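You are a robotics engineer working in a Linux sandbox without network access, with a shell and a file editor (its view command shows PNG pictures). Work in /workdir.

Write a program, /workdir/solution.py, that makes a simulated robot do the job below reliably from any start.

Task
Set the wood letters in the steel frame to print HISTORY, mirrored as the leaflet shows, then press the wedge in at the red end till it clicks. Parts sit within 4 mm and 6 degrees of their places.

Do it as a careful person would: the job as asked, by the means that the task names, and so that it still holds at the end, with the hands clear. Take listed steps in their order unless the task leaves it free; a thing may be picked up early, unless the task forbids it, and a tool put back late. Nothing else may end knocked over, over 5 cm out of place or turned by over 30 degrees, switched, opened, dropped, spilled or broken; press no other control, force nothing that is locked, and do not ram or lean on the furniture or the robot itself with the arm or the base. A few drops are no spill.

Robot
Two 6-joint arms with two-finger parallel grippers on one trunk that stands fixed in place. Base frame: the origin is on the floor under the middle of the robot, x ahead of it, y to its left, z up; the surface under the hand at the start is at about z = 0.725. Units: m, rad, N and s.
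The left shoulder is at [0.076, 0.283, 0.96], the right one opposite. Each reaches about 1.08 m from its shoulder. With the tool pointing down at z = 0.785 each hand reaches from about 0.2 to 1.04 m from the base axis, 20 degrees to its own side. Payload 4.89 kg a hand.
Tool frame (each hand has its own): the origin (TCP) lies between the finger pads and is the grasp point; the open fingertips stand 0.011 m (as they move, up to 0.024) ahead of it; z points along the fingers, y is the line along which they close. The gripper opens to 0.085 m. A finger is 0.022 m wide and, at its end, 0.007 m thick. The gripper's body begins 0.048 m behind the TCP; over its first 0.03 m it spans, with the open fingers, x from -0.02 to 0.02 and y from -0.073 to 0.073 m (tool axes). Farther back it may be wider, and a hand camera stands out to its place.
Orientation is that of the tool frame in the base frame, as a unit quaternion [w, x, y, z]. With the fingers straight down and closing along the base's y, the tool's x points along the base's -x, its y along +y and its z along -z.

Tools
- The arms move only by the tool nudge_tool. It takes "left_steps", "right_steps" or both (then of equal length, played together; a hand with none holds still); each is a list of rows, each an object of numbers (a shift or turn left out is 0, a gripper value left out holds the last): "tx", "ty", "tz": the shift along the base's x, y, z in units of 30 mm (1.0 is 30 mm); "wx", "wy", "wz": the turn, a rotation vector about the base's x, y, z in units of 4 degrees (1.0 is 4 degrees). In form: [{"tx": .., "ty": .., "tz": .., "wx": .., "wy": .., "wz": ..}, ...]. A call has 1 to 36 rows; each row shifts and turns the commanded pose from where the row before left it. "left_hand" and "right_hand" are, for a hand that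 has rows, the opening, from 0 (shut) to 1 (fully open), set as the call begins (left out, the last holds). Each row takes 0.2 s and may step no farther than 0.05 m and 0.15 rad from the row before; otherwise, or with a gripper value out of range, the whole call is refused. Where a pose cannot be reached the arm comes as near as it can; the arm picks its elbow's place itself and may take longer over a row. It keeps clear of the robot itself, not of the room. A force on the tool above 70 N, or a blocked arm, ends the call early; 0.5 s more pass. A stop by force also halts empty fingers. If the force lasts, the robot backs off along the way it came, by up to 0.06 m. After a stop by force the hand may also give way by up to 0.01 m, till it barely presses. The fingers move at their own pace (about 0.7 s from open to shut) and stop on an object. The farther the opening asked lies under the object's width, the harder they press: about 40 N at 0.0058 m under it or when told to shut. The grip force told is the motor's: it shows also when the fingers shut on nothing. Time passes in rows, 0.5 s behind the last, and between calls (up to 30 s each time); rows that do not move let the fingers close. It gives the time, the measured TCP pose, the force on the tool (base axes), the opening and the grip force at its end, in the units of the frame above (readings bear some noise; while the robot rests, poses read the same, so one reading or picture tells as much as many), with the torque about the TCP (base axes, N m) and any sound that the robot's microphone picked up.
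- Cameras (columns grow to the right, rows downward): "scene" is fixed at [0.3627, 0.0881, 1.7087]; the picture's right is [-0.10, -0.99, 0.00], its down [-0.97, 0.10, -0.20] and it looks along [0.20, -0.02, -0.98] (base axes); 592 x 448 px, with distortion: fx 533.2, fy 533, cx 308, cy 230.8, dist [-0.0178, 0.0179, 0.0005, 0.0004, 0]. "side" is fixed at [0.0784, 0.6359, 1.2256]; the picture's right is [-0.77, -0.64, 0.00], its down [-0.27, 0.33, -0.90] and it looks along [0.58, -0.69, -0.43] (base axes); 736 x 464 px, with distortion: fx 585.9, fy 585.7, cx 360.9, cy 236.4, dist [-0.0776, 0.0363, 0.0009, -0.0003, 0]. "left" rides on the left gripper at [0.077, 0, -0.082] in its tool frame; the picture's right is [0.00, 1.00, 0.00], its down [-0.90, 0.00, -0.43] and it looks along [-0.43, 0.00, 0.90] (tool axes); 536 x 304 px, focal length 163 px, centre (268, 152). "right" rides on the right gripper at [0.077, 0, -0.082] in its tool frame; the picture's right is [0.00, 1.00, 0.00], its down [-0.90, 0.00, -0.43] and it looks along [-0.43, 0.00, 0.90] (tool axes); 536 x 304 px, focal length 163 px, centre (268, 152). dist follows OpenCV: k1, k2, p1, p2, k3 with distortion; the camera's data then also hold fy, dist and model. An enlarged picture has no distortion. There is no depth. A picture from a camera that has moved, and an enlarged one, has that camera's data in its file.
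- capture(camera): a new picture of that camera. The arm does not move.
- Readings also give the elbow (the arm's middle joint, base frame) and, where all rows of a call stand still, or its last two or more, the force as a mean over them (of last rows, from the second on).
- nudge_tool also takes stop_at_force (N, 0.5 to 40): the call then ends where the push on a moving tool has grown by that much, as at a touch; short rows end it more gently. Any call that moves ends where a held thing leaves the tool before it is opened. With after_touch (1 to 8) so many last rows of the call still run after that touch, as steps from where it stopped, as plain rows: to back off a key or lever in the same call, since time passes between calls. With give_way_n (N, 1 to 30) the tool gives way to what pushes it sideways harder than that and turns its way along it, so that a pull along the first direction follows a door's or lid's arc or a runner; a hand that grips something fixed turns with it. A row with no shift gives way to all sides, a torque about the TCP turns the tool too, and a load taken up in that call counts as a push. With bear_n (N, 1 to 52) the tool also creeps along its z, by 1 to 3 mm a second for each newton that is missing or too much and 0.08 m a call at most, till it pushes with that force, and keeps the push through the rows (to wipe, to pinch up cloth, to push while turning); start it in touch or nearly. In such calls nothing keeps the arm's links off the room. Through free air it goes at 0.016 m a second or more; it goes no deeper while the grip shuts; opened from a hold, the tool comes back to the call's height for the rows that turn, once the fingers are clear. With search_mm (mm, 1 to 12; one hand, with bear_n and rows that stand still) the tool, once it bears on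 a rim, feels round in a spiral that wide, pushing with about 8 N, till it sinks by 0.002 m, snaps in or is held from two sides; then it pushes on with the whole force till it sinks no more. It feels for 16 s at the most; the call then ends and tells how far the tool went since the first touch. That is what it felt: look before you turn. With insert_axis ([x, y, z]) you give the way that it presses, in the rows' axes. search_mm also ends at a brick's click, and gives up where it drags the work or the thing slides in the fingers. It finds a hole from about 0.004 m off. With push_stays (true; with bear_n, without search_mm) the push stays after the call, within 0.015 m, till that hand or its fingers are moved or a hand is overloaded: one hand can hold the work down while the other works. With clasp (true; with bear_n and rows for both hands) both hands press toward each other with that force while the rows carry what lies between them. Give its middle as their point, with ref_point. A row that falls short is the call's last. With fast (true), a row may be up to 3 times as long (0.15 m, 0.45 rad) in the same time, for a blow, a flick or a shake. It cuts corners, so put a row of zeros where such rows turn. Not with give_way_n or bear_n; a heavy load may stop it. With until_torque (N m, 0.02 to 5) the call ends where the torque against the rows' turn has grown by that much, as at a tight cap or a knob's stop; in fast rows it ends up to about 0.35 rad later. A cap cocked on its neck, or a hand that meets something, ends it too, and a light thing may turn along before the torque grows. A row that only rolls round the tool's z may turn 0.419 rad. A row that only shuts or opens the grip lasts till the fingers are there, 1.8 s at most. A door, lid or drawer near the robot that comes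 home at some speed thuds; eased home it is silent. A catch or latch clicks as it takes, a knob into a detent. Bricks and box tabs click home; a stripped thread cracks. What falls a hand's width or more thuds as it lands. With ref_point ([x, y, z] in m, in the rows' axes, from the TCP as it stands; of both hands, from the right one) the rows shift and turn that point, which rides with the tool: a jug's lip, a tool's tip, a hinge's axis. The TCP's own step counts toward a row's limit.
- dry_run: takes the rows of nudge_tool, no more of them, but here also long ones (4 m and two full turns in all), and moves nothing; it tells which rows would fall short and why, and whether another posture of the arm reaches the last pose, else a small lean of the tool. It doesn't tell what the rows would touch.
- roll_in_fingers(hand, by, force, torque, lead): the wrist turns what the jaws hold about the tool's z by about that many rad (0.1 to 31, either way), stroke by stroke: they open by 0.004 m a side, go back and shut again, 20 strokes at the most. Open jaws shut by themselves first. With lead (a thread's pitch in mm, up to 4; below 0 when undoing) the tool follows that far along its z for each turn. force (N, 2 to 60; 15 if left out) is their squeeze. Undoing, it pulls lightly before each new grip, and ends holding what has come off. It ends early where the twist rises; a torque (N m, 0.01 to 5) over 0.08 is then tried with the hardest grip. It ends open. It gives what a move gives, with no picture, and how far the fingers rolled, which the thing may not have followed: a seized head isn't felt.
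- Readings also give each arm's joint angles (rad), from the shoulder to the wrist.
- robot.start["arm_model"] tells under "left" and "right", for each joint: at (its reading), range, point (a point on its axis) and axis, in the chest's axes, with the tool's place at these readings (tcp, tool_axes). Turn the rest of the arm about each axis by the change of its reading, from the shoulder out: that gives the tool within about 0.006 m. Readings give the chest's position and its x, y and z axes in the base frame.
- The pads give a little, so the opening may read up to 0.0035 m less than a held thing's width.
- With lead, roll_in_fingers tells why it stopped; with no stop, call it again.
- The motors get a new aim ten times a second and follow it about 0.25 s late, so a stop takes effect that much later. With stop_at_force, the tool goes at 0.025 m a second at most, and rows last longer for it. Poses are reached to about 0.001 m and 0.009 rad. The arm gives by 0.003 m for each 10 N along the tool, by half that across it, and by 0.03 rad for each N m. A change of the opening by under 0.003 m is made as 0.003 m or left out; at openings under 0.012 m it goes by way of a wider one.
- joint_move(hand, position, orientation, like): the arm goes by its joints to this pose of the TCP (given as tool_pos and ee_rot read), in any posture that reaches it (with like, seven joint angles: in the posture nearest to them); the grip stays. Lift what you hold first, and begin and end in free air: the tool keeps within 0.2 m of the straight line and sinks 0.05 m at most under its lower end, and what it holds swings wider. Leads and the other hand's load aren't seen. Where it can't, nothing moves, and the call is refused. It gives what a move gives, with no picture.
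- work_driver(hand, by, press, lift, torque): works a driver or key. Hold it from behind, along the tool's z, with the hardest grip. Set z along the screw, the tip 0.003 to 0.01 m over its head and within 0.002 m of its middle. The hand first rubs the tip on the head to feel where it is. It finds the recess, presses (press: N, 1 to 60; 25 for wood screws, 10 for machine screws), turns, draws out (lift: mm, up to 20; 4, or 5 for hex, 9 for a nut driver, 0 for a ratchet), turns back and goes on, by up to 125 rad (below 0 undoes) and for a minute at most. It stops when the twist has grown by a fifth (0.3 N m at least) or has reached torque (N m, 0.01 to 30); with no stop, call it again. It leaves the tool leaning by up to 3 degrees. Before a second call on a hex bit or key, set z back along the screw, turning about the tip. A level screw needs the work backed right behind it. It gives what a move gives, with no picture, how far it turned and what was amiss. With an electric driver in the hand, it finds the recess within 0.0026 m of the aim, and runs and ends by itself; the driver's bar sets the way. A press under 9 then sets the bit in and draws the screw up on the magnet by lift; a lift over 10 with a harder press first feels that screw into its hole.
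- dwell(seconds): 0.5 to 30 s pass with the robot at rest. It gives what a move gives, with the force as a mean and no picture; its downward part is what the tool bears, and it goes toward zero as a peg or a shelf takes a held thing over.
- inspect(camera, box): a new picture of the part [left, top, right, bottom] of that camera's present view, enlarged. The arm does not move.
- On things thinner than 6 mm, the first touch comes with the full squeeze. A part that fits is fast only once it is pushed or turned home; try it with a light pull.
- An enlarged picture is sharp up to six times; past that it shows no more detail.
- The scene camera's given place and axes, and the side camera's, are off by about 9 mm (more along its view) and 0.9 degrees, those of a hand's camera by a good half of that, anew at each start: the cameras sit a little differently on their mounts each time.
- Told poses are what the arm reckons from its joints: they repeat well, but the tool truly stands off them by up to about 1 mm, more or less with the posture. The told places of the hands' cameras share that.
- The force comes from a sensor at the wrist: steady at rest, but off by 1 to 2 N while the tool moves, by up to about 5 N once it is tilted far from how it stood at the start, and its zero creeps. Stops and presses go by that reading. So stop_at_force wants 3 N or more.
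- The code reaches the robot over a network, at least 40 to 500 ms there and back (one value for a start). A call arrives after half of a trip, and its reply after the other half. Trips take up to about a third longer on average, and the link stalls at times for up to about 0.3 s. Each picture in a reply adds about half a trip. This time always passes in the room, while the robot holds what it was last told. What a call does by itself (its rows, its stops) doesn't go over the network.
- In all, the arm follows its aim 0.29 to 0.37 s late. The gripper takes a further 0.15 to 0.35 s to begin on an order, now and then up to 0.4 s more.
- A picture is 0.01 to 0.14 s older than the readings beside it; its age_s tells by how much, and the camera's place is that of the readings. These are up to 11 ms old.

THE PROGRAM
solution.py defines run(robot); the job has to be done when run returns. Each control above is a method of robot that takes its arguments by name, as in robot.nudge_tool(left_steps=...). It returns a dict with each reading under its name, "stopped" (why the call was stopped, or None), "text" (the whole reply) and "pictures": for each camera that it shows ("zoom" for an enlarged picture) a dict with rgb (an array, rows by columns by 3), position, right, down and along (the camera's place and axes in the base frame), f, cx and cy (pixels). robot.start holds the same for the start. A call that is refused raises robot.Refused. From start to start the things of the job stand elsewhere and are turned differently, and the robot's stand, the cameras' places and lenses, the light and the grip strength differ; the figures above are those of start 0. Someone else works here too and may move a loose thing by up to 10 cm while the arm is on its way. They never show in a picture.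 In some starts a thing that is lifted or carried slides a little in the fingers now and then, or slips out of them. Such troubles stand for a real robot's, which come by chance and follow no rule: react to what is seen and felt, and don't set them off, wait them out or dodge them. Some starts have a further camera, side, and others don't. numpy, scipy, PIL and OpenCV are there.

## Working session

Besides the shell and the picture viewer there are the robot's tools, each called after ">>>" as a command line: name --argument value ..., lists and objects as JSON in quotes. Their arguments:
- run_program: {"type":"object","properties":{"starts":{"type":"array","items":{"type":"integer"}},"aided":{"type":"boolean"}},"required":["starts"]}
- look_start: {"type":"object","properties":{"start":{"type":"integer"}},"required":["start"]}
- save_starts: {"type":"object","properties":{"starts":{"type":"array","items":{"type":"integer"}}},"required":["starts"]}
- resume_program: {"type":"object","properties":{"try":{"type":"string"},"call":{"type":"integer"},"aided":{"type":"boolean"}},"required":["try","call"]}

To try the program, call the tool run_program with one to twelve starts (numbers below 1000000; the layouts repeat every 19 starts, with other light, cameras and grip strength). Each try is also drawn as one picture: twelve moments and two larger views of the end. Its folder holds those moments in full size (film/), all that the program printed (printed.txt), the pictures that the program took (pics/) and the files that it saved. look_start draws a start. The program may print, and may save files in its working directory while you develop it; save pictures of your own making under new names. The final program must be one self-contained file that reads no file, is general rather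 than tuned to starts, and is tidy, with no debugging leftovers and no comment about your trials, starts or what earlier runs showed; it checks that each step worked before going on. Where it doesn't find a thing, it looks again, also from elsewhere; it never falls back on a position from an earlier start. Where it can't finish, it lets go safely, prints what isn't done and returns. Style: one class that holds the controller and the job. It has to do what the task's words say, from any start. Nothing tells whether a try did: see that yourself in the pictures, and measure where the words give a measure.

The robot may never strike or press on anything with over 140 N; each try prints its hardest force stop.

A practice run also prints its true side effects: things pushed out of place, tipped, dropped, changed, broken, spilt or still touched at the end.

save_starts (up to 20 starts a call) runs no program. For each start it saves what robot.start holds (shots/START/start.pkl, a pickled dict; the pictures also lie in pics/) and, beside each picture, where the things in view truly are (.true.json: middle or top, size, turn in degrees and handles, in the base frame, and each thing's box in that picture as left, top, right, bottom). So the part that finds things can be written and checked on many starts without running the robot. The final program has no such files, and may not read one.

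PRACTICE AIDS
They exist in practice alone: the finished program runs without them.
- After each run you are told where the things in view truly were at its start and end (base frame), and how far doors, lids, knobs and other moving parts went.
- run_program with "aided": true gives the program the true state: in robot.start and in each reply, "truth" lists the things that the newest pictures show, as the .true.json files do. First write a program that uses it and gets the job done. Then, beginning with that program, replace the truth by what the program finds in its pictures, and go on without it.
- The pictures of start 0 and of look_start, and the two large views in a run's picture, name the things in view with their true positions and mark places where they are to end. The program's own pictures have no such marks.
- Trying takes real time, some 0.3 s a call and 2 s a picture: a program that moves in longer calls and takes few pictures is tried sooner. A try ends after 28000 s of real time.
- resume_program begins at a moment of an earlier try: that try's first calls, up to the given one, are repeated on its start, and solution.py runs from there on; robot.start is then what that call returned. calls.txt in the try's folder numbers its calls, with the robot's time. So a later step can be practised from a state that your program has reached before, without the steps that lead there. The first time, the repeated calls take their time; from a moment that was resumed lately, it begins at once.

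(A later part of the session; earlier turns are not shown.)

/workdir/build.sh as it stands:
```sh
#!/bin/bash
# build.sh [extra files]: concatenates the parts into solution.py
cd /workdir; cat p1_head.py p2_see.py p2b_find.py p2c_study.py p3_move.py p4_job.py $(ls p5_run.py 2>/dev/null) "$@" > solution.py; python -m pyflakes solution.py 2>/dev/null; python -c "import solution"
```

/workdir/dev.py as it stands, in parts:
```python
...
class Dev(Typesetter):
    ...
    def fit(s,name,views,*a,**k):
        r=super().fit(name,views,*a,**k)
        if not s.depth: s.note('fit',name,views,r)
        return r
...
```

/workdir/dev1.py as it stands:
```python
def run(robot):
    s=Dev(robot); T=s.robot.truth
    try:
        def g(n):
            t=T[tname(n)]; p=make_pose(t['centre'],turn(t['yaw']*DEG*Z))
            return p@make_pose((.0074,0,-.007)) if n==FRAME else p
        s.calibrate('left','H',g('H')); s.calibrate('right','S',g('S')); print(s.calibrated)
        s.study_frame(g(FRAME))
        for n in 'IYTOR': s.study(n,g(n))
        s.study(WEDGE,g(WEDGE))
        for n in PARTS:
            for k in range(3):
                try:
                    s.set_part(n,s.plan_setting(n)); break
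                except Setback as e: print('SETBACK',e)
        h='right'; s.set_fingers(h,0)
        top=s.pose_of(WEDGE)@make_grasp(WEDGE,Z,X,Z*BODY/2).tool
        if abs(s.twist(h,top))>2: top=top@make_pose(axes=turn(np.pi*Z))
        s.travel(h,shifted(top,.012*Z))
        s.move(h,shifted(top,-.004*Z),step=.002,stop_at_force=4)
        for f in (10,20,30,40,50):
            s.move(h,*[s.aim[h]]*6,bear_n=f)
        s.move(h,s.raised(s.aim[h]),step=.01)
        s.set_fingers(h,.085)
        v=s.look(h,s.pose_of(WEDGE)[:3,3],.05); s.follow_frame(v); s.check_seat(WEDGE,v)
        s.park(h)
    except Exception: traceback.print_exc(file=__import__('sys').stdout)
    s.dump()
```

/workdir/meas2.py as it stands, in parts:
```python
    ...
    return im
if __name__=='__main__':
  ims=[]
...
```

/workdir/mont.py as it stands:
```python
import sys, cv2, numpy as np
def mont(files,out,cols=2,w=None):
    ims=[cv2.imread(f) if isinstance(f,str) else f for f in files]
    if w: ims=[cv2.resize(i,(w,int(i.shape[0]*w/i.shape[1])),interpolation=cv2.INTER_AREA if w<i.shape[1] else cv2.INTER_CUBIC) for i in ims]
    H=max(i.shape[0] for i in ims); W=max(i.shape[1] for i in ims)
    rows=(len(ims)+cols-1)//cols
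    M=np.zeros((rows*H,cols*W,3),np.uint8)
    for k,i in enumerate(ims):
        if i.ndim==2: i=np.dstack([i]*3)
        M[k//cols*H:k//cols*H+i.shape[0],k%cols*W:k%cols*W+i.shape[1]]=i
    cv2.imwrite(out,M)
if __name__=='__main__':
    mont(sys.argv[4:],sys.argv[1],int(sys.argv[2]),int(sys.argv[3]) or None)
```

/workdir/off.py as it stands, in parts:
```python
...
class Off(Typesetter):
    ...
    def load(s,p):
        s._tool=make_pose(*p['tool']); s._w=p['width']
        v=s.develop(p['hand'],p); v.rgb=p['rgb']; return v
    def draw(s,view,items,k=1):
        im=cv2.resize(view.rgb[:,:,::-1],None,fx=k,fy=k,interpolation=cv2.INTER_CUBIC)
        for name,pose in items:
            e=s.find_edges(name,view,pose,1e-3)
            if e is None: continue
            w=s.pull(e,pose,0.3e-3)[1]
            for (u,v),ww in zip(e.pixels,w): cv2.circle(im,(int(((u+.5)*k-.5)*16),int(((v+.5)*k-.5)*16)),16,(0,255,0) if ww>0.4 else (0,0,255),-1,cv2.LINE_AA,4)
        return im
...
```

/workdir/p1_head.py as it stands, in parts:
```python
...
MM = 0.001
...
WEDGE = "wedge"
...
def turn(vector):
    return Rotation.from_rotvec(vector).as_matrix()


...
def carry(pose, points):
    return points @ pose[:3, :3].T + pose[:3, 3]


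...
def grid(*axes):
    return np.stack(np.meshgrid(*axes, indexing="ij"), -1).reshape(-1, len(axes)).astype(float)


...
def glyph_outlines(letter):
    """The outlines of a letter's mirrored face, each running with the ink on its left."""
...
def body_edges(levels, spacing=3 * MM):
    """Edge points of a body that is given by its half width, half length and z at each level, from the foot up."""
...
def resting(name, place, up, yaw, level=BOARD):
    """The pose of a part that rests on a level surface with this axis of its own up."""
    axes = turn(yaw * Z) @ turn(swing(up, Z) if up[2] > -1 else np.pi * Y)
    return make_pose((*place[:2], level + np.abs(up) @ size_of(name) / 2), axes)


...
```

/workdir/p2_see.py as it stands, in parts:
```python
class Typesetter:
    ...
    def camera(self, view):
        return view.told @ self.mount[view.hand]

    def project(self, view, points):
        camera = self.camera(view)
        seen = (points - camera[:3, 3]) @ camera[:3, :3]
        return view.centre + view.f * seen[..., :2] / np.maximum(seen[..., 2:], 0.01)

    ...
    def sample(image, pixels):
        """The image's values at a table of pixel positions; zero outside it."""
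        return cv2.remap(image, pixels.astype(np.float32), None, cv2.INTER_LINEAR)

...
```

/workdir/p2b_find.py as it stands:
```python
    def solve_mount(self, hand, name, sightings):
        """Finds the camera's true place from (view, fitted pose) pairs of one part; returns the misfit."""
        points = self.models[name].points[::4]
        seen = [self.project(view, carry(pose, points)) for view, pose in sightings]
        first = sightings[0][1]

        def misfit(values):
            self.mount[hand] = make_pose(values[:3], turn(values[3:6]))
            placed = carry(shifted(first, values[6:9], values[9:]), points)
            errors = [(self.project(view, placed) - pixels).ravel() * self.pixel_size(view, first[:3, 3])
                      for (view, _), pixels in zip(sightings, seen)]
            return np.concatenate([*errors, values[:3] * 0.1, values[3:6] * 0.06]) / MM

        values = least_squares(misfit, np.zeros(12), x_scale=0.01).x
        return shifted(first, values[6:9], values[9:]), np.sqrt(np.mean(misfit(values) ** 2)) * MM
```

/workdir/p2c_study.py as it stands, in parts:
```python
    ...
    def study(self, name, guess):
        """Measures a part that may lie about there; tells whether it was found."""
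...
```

View /workdir/runs/007_start0/film.png

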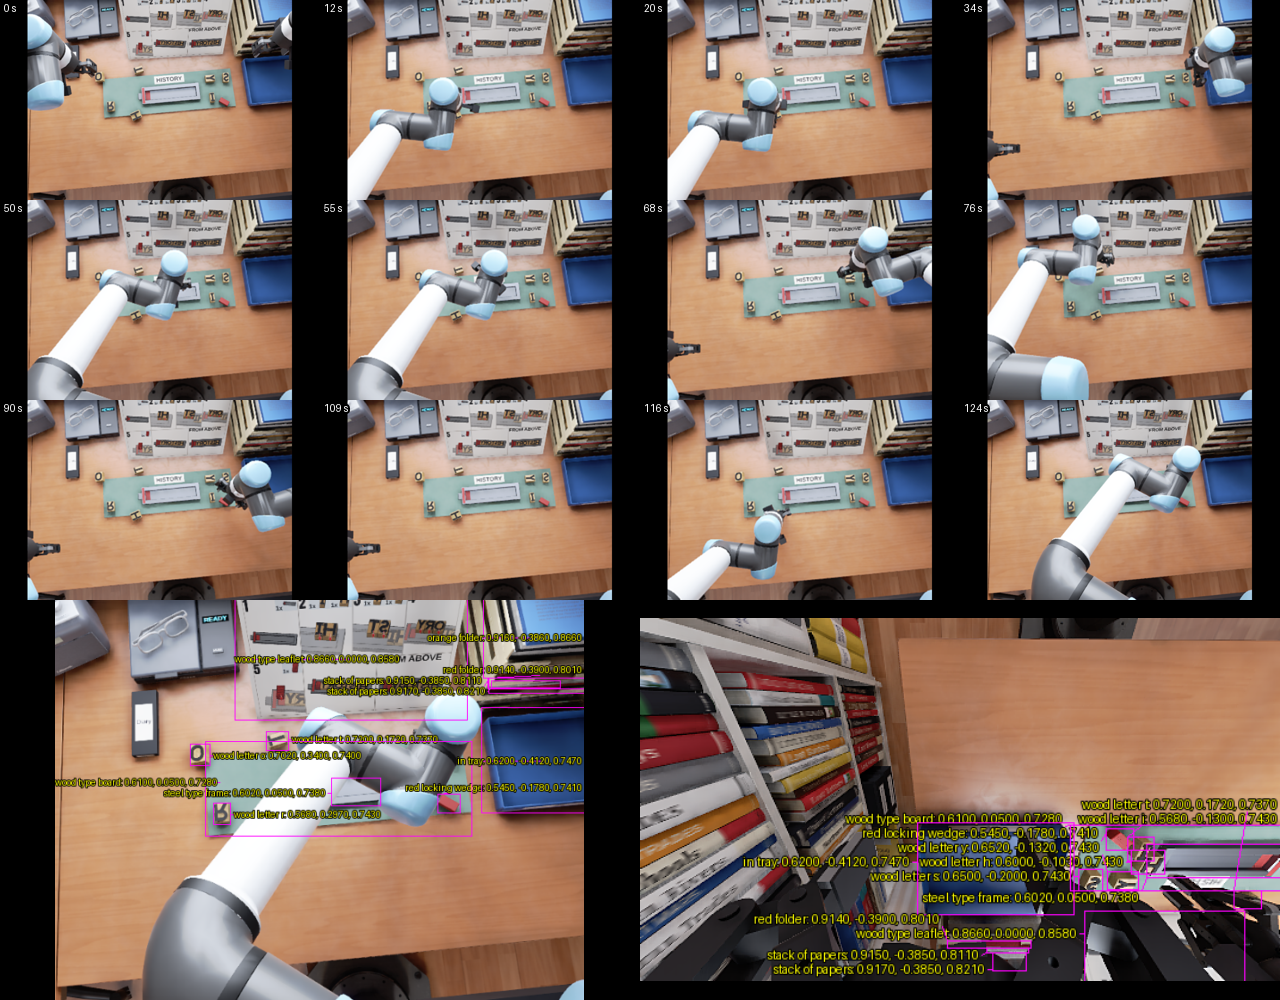

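```bash
cd /workdir; cat > dev2.py <<'E'
def run(robot):
    st=robot.start
    print([k for k in st], list(st.get('pictures',{})))
    h='left'
    for k in range(6):
        z=robot.inspect(camera=h,box=[268-80,152+10,268+80,152+100])['pictures']['zoom']
        cv2.imwrite(f'z{k}.png',z['rgb'][:,:,::-1])
        o=robot.nudge_tool(left_steps=[{'ty':-1.0 if k>1 else 0,'wz':1.0 if k>1 else 0}]*3)
        print(o['time'],o['left_width'],o['left_gripper_force'],o['stopped'])
E
./build.sh dev2.py
```

```text
(no output)
```

>>> resume_program --try "runs/007_start0" --call 52

```text
start 0: the program ran to its end; ended at 132 s after 12 calls; force stops 0; side effects: wj type h is still touched; picture: runs/008_start0/film.png
truly, at the start (base frame, m): steel type frame middle [0.602, 0.05, 0.738], turned -90.0 degrees; wood letter h middle [0.522, 0.195, 0.742], turned -160.0 degrees; wood letter i middle [0.568, -0.13, 0.743], turned -90.0 degrees; wood letter s middle [0.65, -0.2, 0.743], turned -95.0 degrees; wood letter t middle [0.72, 0.172, 0.737], turned 13.0 degrees; wood letter o middle [0.702, 0.34, 0.74], turned 90.0 degrees; wood letter r middle [0.568, 0.297, 0.743], turned 90.0 degrees; wood letter y middle [0.652, -0.132, 0.743], turned 180.0 degrees; red locking wedge middle [0.545, -0.178, 0.741], turned -36.0 degrees; blue folder middle [0.915, -0.389, 0.986], turned -89.0 degrees; stack of papers middle [0.915, -0.386, 0.973], turned -90.0 degrees; black folder middle [0.917, -0.384, 0.96], turned -90.0 degrees; stack of papers middle [0.915, -0.386, 0.947], turned -91.0 degrees; black folder middle [0.915, -0.385, 0.933], turned -91.0 degrees; in tray middle [0.62, -0.412, 0.747], turned -90.0 degrees; stack of papers middle [0.913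, -0.387, 0.885], turned -90.0 degrees
truly, at the end (base frame, m): steel type frame middle [0.602, 0.05, 0.738], turned -90.0 degrees; wood letter h middle [0.519, -0.161, 0.794], turned -113.0 degrees; wood letter i middle [0.568, -0.13, 0.743], turned -90.0 degrees; wood letter s middle [0.65, -0.2, 0.743], turned -95.0 degrees; wood letter t middle [0.72, 0.172, 0.737], turned 13.0 degrees; wood letter o middle [0.702, 0.34, 0.74], turned 90.0 degrees; wood letter r middle [0.568, 0.297, 0.743], turned 90.0 degrees; wood letter y middle [0.652, -0.132, 0.743], turned 180.0 degrees; red locking wedge middle [0.545, -0.178, 0.741], turned -36.0 degrees; wood type board middle [0.61, 0.05, 0.728], turned -90.0 degrees; in tray middle [0.62, -0.412, 0.747], turned -90.0 degrees; wood type leaflet middle [0.866, 0.0, 0.858], turned -92.0 degrees
truly, parts that move: disc player play key slides from 0 (shut) to 2 (open) mm: -0 at the start, -0 to -0 on the way, -0 at the end; disc player lid turns from 0 (shut) to 75 (open) degrees: -0 at the start, -0 to -0 on the way, -0 at the end
['stopped', 'text', 'time', 'left_tool_pos', 'left_ee_rot', 'left_ft_force', 'left_wrist_torque', 'left_width', 'left_gripper_force', 'left_joint angles', 'left_elbow', 'right_tool_pos', 'right_ee_rot', 'right_ft_force', 'right_wrist_torque', 'right_width', 'right_gripper_force', 'right_joint angles', 'right_elbow', "left joints allow a turn about the tool's z of", 'chest position', 'chest axes', 'pictures', 'arm_model'] []
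122.2 0.04 39.5 None
124.2 0.04 40.1 None
126.2 0.04 39.8 None
128.2 0.04 39.8 None
130.2 0.04 40.2 None
132.2 0.04 39.6 None
```

```bash
cd /workdir; python mont.py /tmp/a.png 3 420 runs/008_start0/z[0-5].png
```

```text
(no output)
```

View /tmp/a.png

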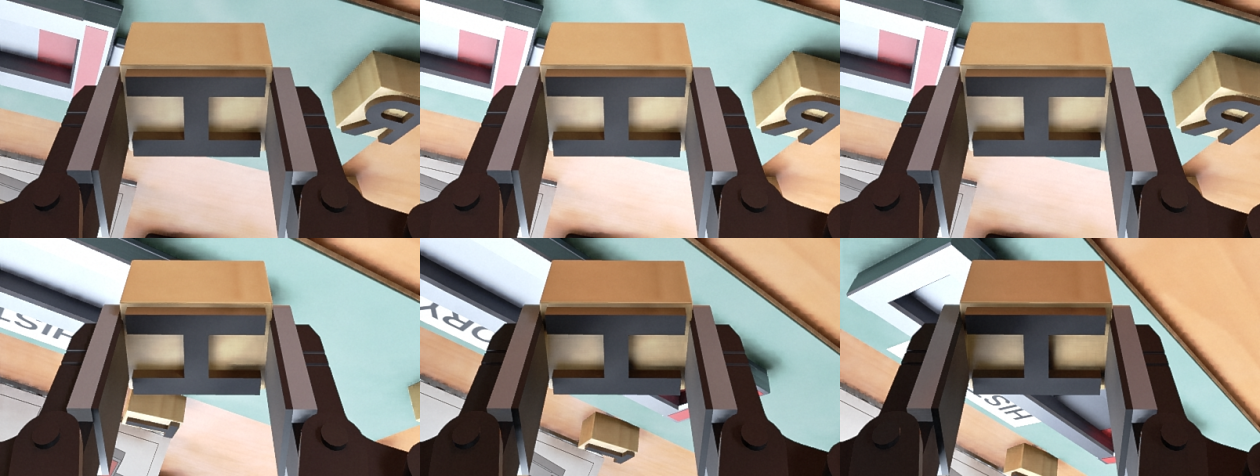

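```bash
cd /workdir; python - <<'E'
s=open('dev1.py').read()
s=s.replace("""                except Setback as e: print('SETBACK',e)
""","""                except Setback as e:
                    print('SETBACK',e)
                    if n not in s.poses: s.study(n,resting(n,s.fallen[:3,3],Z,np.arctan2(s.fallen[1,0],s.fallen[0,0])))
""")
open('dev1.py','w').write(s)
E
./build.sh dev.py dev1.py
```

```text
(no output)
```

>>> run_program --starts '[0]' --aided true

```text
start 0: the program ran to its end; ended at 452 s after 203 calls; force stops 0; side effects: none; picture: runs/009_start0/film.png
truly, at the start (base frame, m): steel type frame middle [0.602, 0.05, 0.738], turned -90.0 degrees; wood letter h middle [0.522, 0.195, 0.742], turned -160.0 degrees; wood letter i middle [0.568, -0.13, 0.743], turned -90.0 degrees; wood letter s middle [0.65, -0.2, 0.743], turned -95.0 degrees; wood letter t middle [0.72, 0.172, 0.737], turned 13.0 degrees; wood letter o middle [0.702, 0.34, 0.74], turned 90.0 degrees; wood letter r middle [0.568, 0.297, 0.743], turned 90.0 degrees; wood letter y middle [0.652, -0.132, 0.743], turned 180.0 degrees; red locking wedge middle [0.545, -0.178, 0.741], turned -36.0 degrees; blue folder middle [0.915, -0.389, 0.986], turned -89.0 degrees; stack of papers middle [0.915, -0.386, 0.973], turned -90.0 degrees; black folder middle [0.917, -0.384, 0.96], turned -90.0 degrees; stack of papers middle [0.915, -0.386, 0.947], turned -91.0 degrees; black folder middle [0.915, -0.385, 0.933], turned -91.0 degrees; in tray middle [0.62, -0.412, 0.747], turned -90.0 degrees; stack of papers middle [0.913, -0.387, 0.885], turned -90.0 degrees
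truly, at the end (base frame, m): steel type frame middle [0.603, 0.05, 0.738], turned -90.0 degrees; wood letter h middle [0.603, -0.049, 0.747], turned 90.0 degrees; wood letter i middle [0.603, -0.024, 0.747], turned 90.0 degrees; wood letter s middle [0.603, -0.003, 0.747], turned 90.0 degrees; wood letter t middle [0.603, 0.022, 0.747], turned -90.0 degrees; wood letter o middle [0.603, 0.052, 0.747], turned -90.0 degrees; wood letter r middle [0.603, 0.084, 0.747], turned -90.0 degrees; wood letter y middle [0.603, 0.113, 0.747], turned -91.0 degrees; red locking wedge middle [0.603, 0.139, 0.745], turned -90.0 degrees; in tray middle [0.62, -0.412, 0.747], turned -90.0 degrees; mouse mat middle [0.45, 0.785, 0.726], turned -58.0 degrees; computer mouse middle [0.465, 0.795, 0.746], turned -40.0 degrees; pocket diary middle [0.787, 0.458, 0.733], turned -90.0 degrees
truly, parts that move: disc player play key slides from 0 (shut) to 2 (open) mm: -0 at the start, -0 to -0 on the way, -0 at the end; disc player lid turns from 0 (shut) to 75 (open) degrees: -0 at the start, -0 to -0 on the way, -0 at the end
] yaw -90.2 up [-0.001 -0.002  1.   ]
    search(0.0s) wedge v[50] 0.72 [603.3 141.6 751.6] yaw -89.5 up [-0.004  0.011  1.   ]
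    seat wedge False [-4.6  0.6  5.6] [0.7 0.1 0.7]
  #177 t=385 l x25 {'left_hand': 1.0} -> [603.4, 139.9, 827.3] F[-0.5, 0.1, 0.1] w85.2 
  #179 t=390 l x16 {'left_hand': 1.0} -> [603.4, 139.8, 827.3] F[-0.6, 0.1, 0.9] w85.2 
  #181 t=395 l x16 {'left_hand': 1.0} -> [603.4, 139.6, 827.3] F[-0.3, -0.1, 0.6] w85.2 
    search(2.1s) wedge v[51, 52, 53] 0.62 [602.9 138.4 747.7] yaw -89.8 up [ 0.011 -0.024  1.   ]
SETBACK wedge does not sit in its place
PICK wedge left room 2.9 opening 54
  #183 t=400 l x7 {'left_hand': 0.635} -> [605.1, 142.6, 814.8] F[-0.2, 0.2, 0.5] w54.4 
    fit wedge v[54] 0.82 [603.4 141.6 751.7] yaw -90.1 up [-0.027 -0.004  1.   ]
  #185 t=406 l x25 {'left_hand': 1.0} -> [603.0, 137.9, 826.1] F[-0.3, 0.3, 0.8] w85.2 
  #187 t=411 l x16 {'left_hand': 1.0} -> [603.1, 137.7, 826.1] F[-0.5, 0.0, 0.3] w85.2 
  #189 t=415 l x16 {'left_hand': 1.0} -> [603.3, 138.5, 826.0] F[0.1, 0.2, 0.1] w85.2 
    search(2.2s) wedge v[55, 56, 57] 0.57 [602.8 138.5 747.5] yaw 90.2 up [-0.027 -0.001  1.   ]
SETBACK wedge is no longer where it was seen
  #191 t=420 r x1 {'right_hand': 0.0} -> [399.5, -480.5, 949.5] F[1.1, 0.7, -0.7] w0.0 
  #192 t=425 l x20 {} -> [399.7, 480.2, 949.5] F[0.1, -0.2, 0.5] w85.2 
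  #193 t=430 r x18 {} -> [602.1, 140.2, 793.1] F[0.7, -0.1, -0.6] w0.0 
  #194 t=432 r x8 {'stop_at_force': 4} -> [601.7, 140.8, 780.5] F[0.9, 0.4, 0.6] w0.0 stopped in row 8 (right hand): the force on the tool changed by as much as was asked; the 
  #195 t=435 r x6 {'bear_n': 10} -> [601.8, 141.0, 780.0] F[-1.1, -0.3, 9.4] w0.0 
  #196 t=437 r x6 {'bear_n': 20} -> [601.4, 141.1, 779.0] F[-6.5, -1.9, 20.4] w0.0 
     TEXT heard: snap
  #197 t=439 r x6 {'bear_n': 30} -> [601.6, 141.1, 778.9] F[-8.6, -3.8, 30.4] w0.0 
  #198 t=441 r x6 {'bear_n': 40} -> [601.8, 141.2, 778.6] F[-8.5, -3.7, 41.3] w0.0 
  #199 t=443 r x6 {'bear_n': 50} -> [602.2, 141.3, 778.8] F[-10.7, -6.0, 51.4] w0.0 
  #200 t=445 r x4 {} -> [601.8, 139.4, 789.2] F[0.8, 0.1, -0.4] w0.0 
  #201 t=447 r x1 {'right_hand': 1.0} -> [601.9, 139.5, 789.0] F[0.5, 0.2, -0.6] w85.2 
    fit frame v[58] 0.68 [601.6  42.1 731.9] yaw -90.6 up [-0.001 -0.002  1.   ]
    search(0.0s) wedge v[58] 0.69 [601.9 139.5 747.1] yaw -90.4 up [-0.008 -0.012  1.   ]
    seat wedge True [-2.4 -0.7  1.1] [-0.6  0.4  0.2]
  #203 t=452 r x19 {} -> [399.5, -479.6, 948.7] F[0.8, 0.0, 0.1] w85.2
```

```bash
cd /workdir; sed -n '/PICK H/,$p' runs/009_start0/printed.txt | cut -c1-135 | grep -v '^  #.* {} ->' | head -150 | awk 'NR<48 || /seat|grip|SETBACK|TEXT|PICK|stopped|frame/ || NR>125'; cat > show.py <<'E'
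# show.py run ids...: draws the logged fits on the dev pictures
import sys
from off import *
def load_run(run):
    import glob
    pics,log,furn=pickle.load(open(glob.glob(f'runs/{run}*/dev.pkl')[0],'rb')); return pics,log,furn
def view_of(o,pics,i):
    p=pics[i]; v=o.load(p); v.id=i; o.poses=dict(p['poses']); o.seated=dict(p['seated']); o.held=p['held'] and SimpleNamespace(**p['held']); o.mount[p['hand']]=p['mount']; return v
if __name__=='__main__':
    pics,log,furn=load_run(sys.argv[1]); o=Off(); ims=[]
    for i in map(int,sys.argv[2:]):
        v=view_of(o,pics,i); L=[l for l in log if i in l[1] and l[1][-1]<=i+2]
        if L: o.mount=L[-1][4]
        im=o.draw(v,list({l[0]:l[2] for l in L}.items()),1.2); cv2.putText(im,str(i),(5,20),0,.7,(0,255,255),2); ims.append(im)
    mont(ims,'/tmp/a.png',min(len(ims),2),640)
E
python show.py 009 49 50 51 52 53 58
```

```text
PICK H left room 7.0 opening 54
  #48 t=110 l x10 {'left_hand': 0.635} -> [499.1, 195.1, 815.0] F[0.0, 0.1, 1.3] w54.4 
    fit H v[20] 0.81 [522.  194.9 741.4] yaw -160.3 up [-0.276  0.097  0.956]
    fit H v[3, 4, 20] 0.83 [522.3 195.  741.1] yaw -160.1 up [-0.279  0.094  0.956]
  #50 t=114 l x12 {'stop_at_force': 8} -> [514.9, 195.3, 764.0] F[0.3, -0.6, 0.6] w54.4 
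  #51 t=116 l x1 {'left_hand': 0.0} -> [515.1, 195.0, 764.3] F[-0.2, -0.5, 0.8] w40.0 
    search(0.1s) H v[21] 0.70 [ 600.9 -106.8  790.7] yaw -90.6 up [-0.028 -0.009  1.   ]
    grip change [-0.2 -0.3  0. ] [0.4 1.7 0.8]
    fit frame v[21] 0.62 [602.   42.  731.8] yaw -89.9 up [-0.001 -0.002  1.   ]
  #56 t=127 l x8 {'stop_at_force': 12} -> [602.6, -45.8, 770.6] F[0.4, -0.4, 0.4] w40.0 
  #57 t=128 l x2 {'stop_at_force': 8} -> [602.4, -47.8, 770.8] F[-0.4, 3.3, 1.0] w40.0 
  #58 t=130 l x1 {'left_hand': 0.553} -> [602.4, -48.7, 770.8] F[0.0, 0.0, 0.1] w46.8 
    fit frame v[22] 0.58 [602.4  41.7 731.8] yaw -90.1 up [-0.001 -0.002  1.   ]
    search(0.0s) H v[22] 0.73 [602.6 -49.2 745.4] yaw -89.3 up [0.008 0.003 1.   ]
    seat H True [-0.4  0.3 -0.3] [ 0.3 -0.6  0.8]
PICK I right room 7.0 opening 54
  #62 t=140 r x15 {'right_hand': 0.635} -> [566.9, -133.5, 814.4] F[0.7, 0.5, 0.2] w54.4 
    fit I v[23] 0.85 [ 567.7 -130.3  741.3] yaw -90.4 up [-0.009 -0.001  1.   ]
    fit I v[12, 23] 0.84 [ 567.8 -130.1  740.7] yaw -90.5 up [-0.002  0.004  1.   ]
  #64 t=144 r x12 {'stop_at_force': 8} -> [568.0, -134.7, 764.3] F[1.0, 0.5, 0.2] w54.4 
  #65 t=147 r x1 {'right_hand': 0.0} -> [568.0, -134.7, 764.5] F[0.9, 0.5, -0.1] w40.0 
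    search(0.1s) I v[24] 0.65 [603.2 -79.2 790.6] yaw -92.3 up [-0.011 -0.025  1.   ]
    grip change [-0.7  0.   0.2] [1.5 0.6 2. ]
    fit frame v[24] 0.63 [602.6  42.1 731.8] yaw -90.4 up [-0.001 -0.002  1.   ]
    search(0.0s) H v[24] 0.77 [602.3 -49.  744.7] yaw -89.7 up [0.006 0.007 1.   ]
    seat H True [-0.2  0.3 -1. ] [ 0.5 -0.4  0.7]
  #70 t=159 r x8 {'stop_at_force': 12} -> [601.2, -16.7, 770.5] F[-1.2, 0.8, 0.0] w40.0 
  #71 t=160 r x2 {'stop_at_force': 8} -> [601.5, -18.6, 770.7] F[-2.2, 2.1, 0.4] w40.0 
  #72 t=162 r x1 {'right_hand': 0.553} -> [602.0, -19.5, 770.9] F[1.0, 0.9, -0.2] w46.8 
    fit frame v[25] 0.67 [602.3  42.4 731.8] yaw -90.6 up [-0.001 -0.002  1.   ]
    search(0.0s) I v[25] 0.80 [602.1 -23.5 744.5] yaw -88.8 up [0.007 0.011 1.   ]
    seat I True [-0.2  0.5 -1.2] [ 0.7 -0.5  1.8]
PICK S right room 7.0 opening 54
  #75 t=169 r x22 {'right_hand': 0.635} -> [651.2, -201.9, 815.1] F[0.1, 0.8, -0.1] w53.6 
    fit S v[26] 0.83 [ 649.7 -200.   740.4] yaw -95.2 up [-0.007 -0.001  1.   ]
    fit S v[8, 9, 26] 0.84 [ 649.8 -200.1  740.5] yaw -95.1 up [-0.003 -0.003  1.   ]
  #77 t=173 r x12 {'stop_at_force': 8} -> [650.9, -201.6, 764.9] F[0.8, 0.6, 0.5] w53.6 
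  #78 t=175 r x1 {'right_hand': 0.0} -> [650.9, -201.6, 765.0] F[0.5, 0.8, 0.3] w40.0 
    search(0.1s) S v[27] 0.72 [602.2 -57.8 791. ] yaw -89.6 up [-0.021  0.009  1.   ]
    grip change [-0.4 -0.1  0.3] [-0.4  1.2 -0.5]
    fit frame v[27] 0.63 [602.7  42.3 731.8] yaw -90.7 up [-0.001 -0.002  1.   ]
    search(0.0s) I v[27] 0.83 [602.7 -23.  744.8] yaw -88.8 up [-0.008  0.034  0.999]
    seat I True [-0.8  0.8 -0.9] [2.  0.4 1.9]
  #83 t=187 r x8 {'stop_at_force': 12} -> [602.7, 2.0, 777.2] F[0.5, 0.9, 1.6] w40.0 stopped in row 8 (right hand): the force on the to
    search(0.1s) S v[28] 0.72 [601.6 -58.  791.2] yaw -90.4 up [ 0.001 -0.001  1.   ]
    grip change [-0.2  0.2 -0.3] [-0.1 -0.  -0.3]
    fit frame v[28] 0.61 [602.8  42.3 731.8] yaw -90.6 up [-0.001 -0.002  1.   ]
    seat I True [-0.4  0.6 -0.9] [1.6 0.2 1.9]
    fit frame v[29] 0.62 [602.4  42.3 731.8] yaw -90.6 up [-0.001 -0.002  1.   ]
    seat S True [ 0.3  0.4 -1.7] [ 1.9 -0.3  0.1]
PICK T left room 7.0 opening 54
    grip change [ 1.1  0.4 -1.7] [-0.9  0.9 -0.4]
    fit frame v[31] 0.60 [602.5  42.3 731.8] yaw -90.2 up [-0.001 -0.002  1.   ]
    seat S True [-0.1  0.6 -0.6] [ 2.2 -0.3 -0.1]
    fit frame v[32] 0.60 [602.5  42.3 731.8] yaw -90.3 up [-0.001 -0.002  1.   ]
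    seat T True [ 0.9  0.3 -0.2] [ 0.8 -0.5  0.1]
PICK O left room 7.0 opening 54
    grip change [-1.1 -0.4  0.1] [-0.3  0.7  0.3]
    fit frame v[34] 0.62 [602.3  42.3 731.8] yaw -90.2 up [-0.001 -0.002  1.   ]
    seat T True [ 0.5  0.3 -0.4] [ 1.  -0.2 -0. ]
    fit frame v[35] 0.54 [602.4  42.3 731.8] yaw -90.2 up [-0.001 -0.002  1.   ]
    seat O True [ 0.5  0.8 -0.3] [ 0.7 -0.4  0.3]
PICK R left room 7.0 opening 54
    grip change [ 0.2 -0.   0.5] [-0.9  1.3 -0.6]
    fit frame v[37] 0.61 [602.4  42.3 731.9] yaw -90.1 up [-0.001 -0.002  1.   ]
    seat O True [ 0.4  0.7 -0.1] [ 0.7 -0.4  0.2]
    fit frame v[38] 0.62 [602.3  42.7 731.9] yaw -90.2 up [-0.001 -0.002  1.   ]
    seat R True [ 0.5  0.5 -0.4] [ 1.1 -0.3  0.1]
PICK Y right room 7.0 opening 54
    grip change [-0.3  0.4 -0.6] [-2.4  0.4 -1.4]
    fit frame v[40] 0.68 [601.5  42.7 731.9] yaw -90.3 up [-0.001 -0.002  1.   ]
    seat R True [ 1.3  0.3 -1.3] [ 0.9 -0.9 -0.9]
    fit frame v[41] 0.54 [601.5  41.1 731.9] yaw -90.5 up [-0.001 -0.002  1.   ]
    seat Y True [-2.5 -0.2 -1.1] [ 0.   1.6 -1.2]
PICK wedge right room 7.0 opening 54
    fit wedge v[42] 0.83 [ 544.5 -177.6  742.6] yaw 143.8 up [ 0.002 -0.011  1.   ]
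    fit wedge v[17, 18, 19, 42] 0.66 [ 544.9 -178.1  741.3] yaw 143.5 up [0.001 0.003 1.   ]
  #148 t=323 r x11 {'stop_at_force': 8} -> [542.3, -176.0, 764.8] F[0.5, 1.1, 0.4] w53.6 
  #149 t=326 r x1 {'right_hand': 0.0} -> [542.3, -175.9, 765.1] F[0.4, 1.0, 0.6] w40.0 
    search(0.1s) wedge v[43] 0.65 [602.   81.6 791.8] yaw -91.7 up [ 0.002 -0.033  0.999]
    grip change [-1.1  0.4 -0.4] [ 1.5 -0.3  1.1]
    fit frame v[43] 0.66 [601.7  42.  731.9] yaw -90.4 up [-0.001 -0.002  1.   ]
    search(0.0s) Y v[43] 0.82 [602.6 112.9 745. ] yaw -91.3 up [0.002 0.036 0.999]
    seat Y True [-1.7  0.3 -1. ] [ 2.1 -0.2 -0.9]
  #154 t=335 r x8 {'stop_at_force': 12} -> [601.2, 142.3, 771.5] F[1.4, 0.0, 0.0] w40.0 
  #155 t=336 r x1 {'right_hand': 0.553} -> [601.1, 142.2, 771.4] F[1.4, 0.1, 0.3] w46.8 
    fit frame v[44] 0.60 [601.3  42.  731.9] yaw -90.4 up [-0.001 -0.002  1.   ]
    search(0.0s) wedge v[44] 0.73 [602.4 141.  750.5] yaw -90.0 up [-0.01   0.003  1.   ]
    seat wedge False [-4.1  0.4  4.5] [0.3 0.5 0.3]
  #159 t=347 l x17 {'left_hand': 1.0} -> [601.7, 138.1, 827.6] F[-0.1, 0.0, 0.5] w85.2 
  #161 t=352 l x16 {'left_hand': 1.0} -> [601.6, 139.1, 828.2] F[0.0, 0.2, 0.3] w85.2 
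  #163 t=356 l x16 {'left_hand': 1.0} -> [601.7, 138.8, 828.3] F[-0.9, 0.5, 0.3] w85.2 
    search(2.4s) wedge v[45, 46, 47] 0.60 [602.8 138.8 747.3] yaw 90.4 up [-0.007  0.014  1.   ]
SETBACK wedge does not sit in its place
PICK wedge left room 2.9 opening 54
  #165 t=362 l x7 {'left_hand': 0.635} -> [603.1, 142.4, 814.3] F[0.5, 0.2, 0.1] w54.4 
    fit wedge v[48] 0.79 [603.1 141.2 750.6] yaw 89.4 up [0.007 0.021 1.   ]
    fit wedge v[45, 46, 47, 48] 0.61 [602.7 138.8 747.2] yaw 90.2 up [-0.015  0.003  1.   ]
  #167 t=365 l x10 {'stop_at_force': 8} -> [602.8, 142.7, 771.3] F[0.2, 0.7, 0.1] w54.4 
  #168 t=368 l x1 {'left_hand': 0.0} -> [602.8, 142.6, 771.6] F[-0.3, 0.5, 0.2] w40.0 
```

View /tmp/a.png

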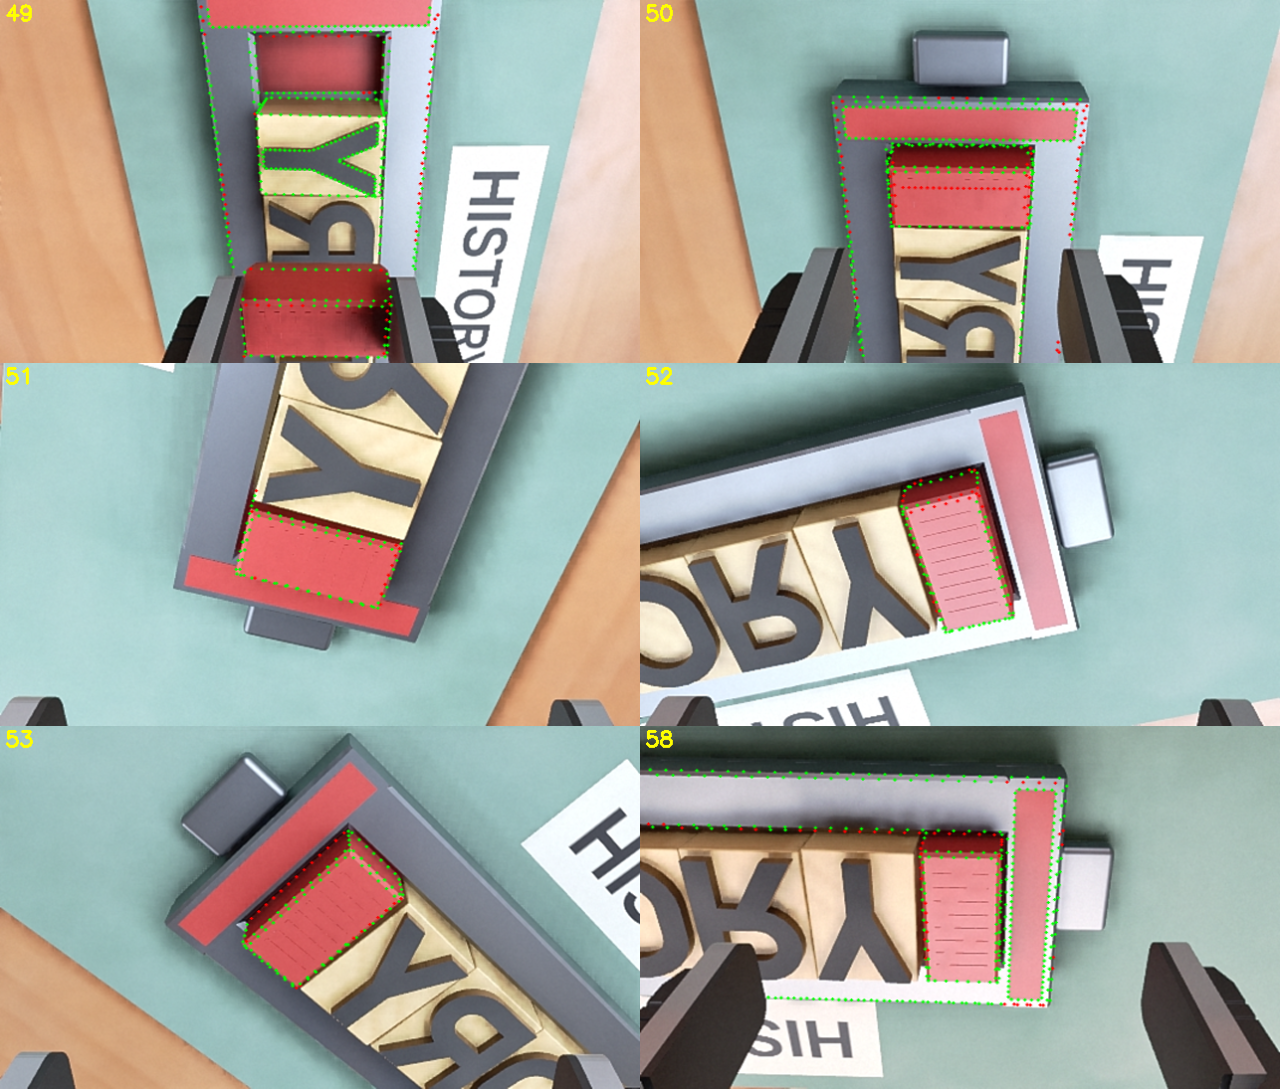

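```bash
cd /workdir
cat > t6.py <<'E'
from show import *
pics,log,_=load_run('009'); o=Off()
def setm(levels):
    rows=np.array(body_edges(np.array(levels)*MM)); m=o.models[WEDGE]
    m.points,m.along,m.face,m.other_face,m.kind=rows[:,:3],rows[:,3:6],rows[:,6:9],rows[:,9:12],rows[:,12].astype(int)
for lv in ([(5.5,18.75,-10),(10,20,-3.75),(10,20,8.9),(9.1,19,10)],[(5.5,18.75,-10),(10,20,-3.75),(10,20,9.3)],[(5.5,18.75,-10),(10,20,-3.75),(10,20,9)],[(5.5,18.75,-10),(10,20,-3.75),(9.8,19.8,9.5)]):
    setm(lv); print(lv)
    for ids in ([17],[18],[19],[42],[17,18,19],[43],[44],[45],[46],[47],[45,46,47],[50],[58]):
        L=[l for l in log if l[0]==WEDGE and ids[0] in l[1]][0]
        V=[view_of(o,pics,i) for i in ids]; o.mount=L[4]; o.poses.pop(WEDGE,None)
        p,s=o.fit(WEDGE,V,L[2]); print('  ',ids,round(s,2),np.round(p[:3,3]*1000,1),end='')
    print()
ims=[]
for n,i,z in (('Y',13,.741),('S',26,.741),('R',16,.741),('O',35,.745),('T',14,.735),('I',12,.741)):
    v=view_of(o,pics,i); L=[l for l in log if l[0]==n and i in l[1]][0]; o.mount=L[4]; o.poses.pop(n,None)
    c=o.camera(v)[:3,3]; p=L[2].copy(); d=p[:3,3]-c; p[:3,3]=c+d*(z-c[2])/d[2]; p[:3,:3]=turn(np.arctan2(p[1,0],p[0,0])*Z)
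    p,s=o.fit(n,[v],p,freedom=(.01,.01,1e-5,1e-4,1e-4,.3))
    g=grid(np.arange(21,-21,-.1),np.arange(-19,19,.1))[:,::-1].reshape(420,380,2)*MM
    im=o.sample(v.rgb,o.project(v,carry(p,np.dstack([g,np.full(g.shape[:2],.013)]))))[:,:,::-1].copy()
    for ol in glyph_outlines(n): cv2.polylines(im,[np.int32((ol/MM*(1,-1)+(19,21))*160)],True,(0,255,0),1,cv2.LINE_AA,4)
    ims.append(im)
mont(ims,'/tmp/a.png',3,380)
E
python t6.py
```

```text
[(5.5, 18.75, -10), (10, 20, -3.75), (10, 20, 8.9), (9.1, 19, 10)]
   [17] 0.76 [ 545.1 -178.7  742.6]   [18] 0.71 [ 543.3 -178.3  744.2]   [19] 0.59 [ 545.  -177.7  742. ]   [42] 0.83 [ 544.5 -177.6  742.6]   [17, 18, 19] 0.63 [ 544.7 -178.2  741. ]   [43] 0.64 [602.1  81.7 791.9]   [44] 0.73 [602.4 141.  750.5]   [45] 0.68 [603.5 137.1 750. ]   [46] 0.72 [600.2 139.5 751. ]   [47] 0.76 [605.5 141.2 753. ]   [45, 46, 47] 0.6 [602.8 138.8 747.3]   [50] 0.69 [603.3 141.8 752.1]   [58] 0.7 [602.  139.4 746.9]
[(5.5, 18.75, -10), (10, 20, -3.75), (10, 20, 9.3)]
   [17] 0.81 [ 544.9 -178.3  741.5]   [18] 0.73 [ 543.9 -178.3  742.4]   [19] 0.73 [ 545.3 -177.1  742.5]   [42] 0.83 [ 544.7 -177.9  741.6]   [17, 18, 19] 0.71 [ 544.7 -178.1  740.5]   [43] 0.74 [601.6  80.6 790.2]   [44] 0.77 [602.4 140.7 749.6]   [45] 0.72 [603.4 137.3 749.2]   [46] 0.74 [600.8 139.6 749.4]   [47] 0.78 [605.  140.7 751.3]   [45, 46, 47] 0.64 [602.8 139.  746.6]   [50] 0.78 [603.2 141.3 751.1]   [58] 0.67 [602.8 139.4 745.3]
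[(5.5, 18.75, -10), (10, 20, -3.75), (10, 20, 9)]
   [17] 0.82 [ 545.  -178.5  741.9]   [18] 0.72 [ 543.8 -178.3  742.9]   [19] 0.74 [ 545.3 -177.   743. ]   [42] 0.82 [ 544.6 -177.8  742. ]   [17, 18, 19] 0.71 [ 544.7 -178.1  740.7]   [43] 0.75 [601.8  81.1 791.1]   [44] 0.78 [602.4 140.9 750.2]   [45] 0.72 [603.4 137.3 749.5]   [46] 0.71 [600.9 139.6 749.6]   [47] 0.77 [605.2 140.9 751.9]   [45, 46, 47] 0.62 [602.8 139.  747. ]   [50] 0.8 [603.2 141.3 751.1]   [58] 0.68 [602.9 139.3 745.5]
[(5.5, 18.75, -10), (10, 20, -3.75), (9.8, 19.8, 9.5)]
   [17] 0.81 [ 545.2 -178.7  742.7]   [18] 0.75 [ 543.9 -178.2  742.3]   [19] 0.6 [ 545.1 -177.8  741.6]   [42] 0.83 [ 544.4 -177.6  742.7]   [17, 18, 19] 0.73 [ 544.8 -177.9  740.9]   [43] 0.76 [601.7  80.9 790.7]   [44] 0.76 [602.4 141.1 750.5]   [45] 0.72 [603.5 136.7 750.3]   [46] 0.76 [600.4 139.6 750.2]   [47] 0.82 [605.3 140.9 752.1]   [45, 46, 47] 0.62 [602.9 139.1 747.1]   [50] 0.8 [603.7 142.2 753. ]   [58] 0.67 [601.5 139.6 747.6]
```

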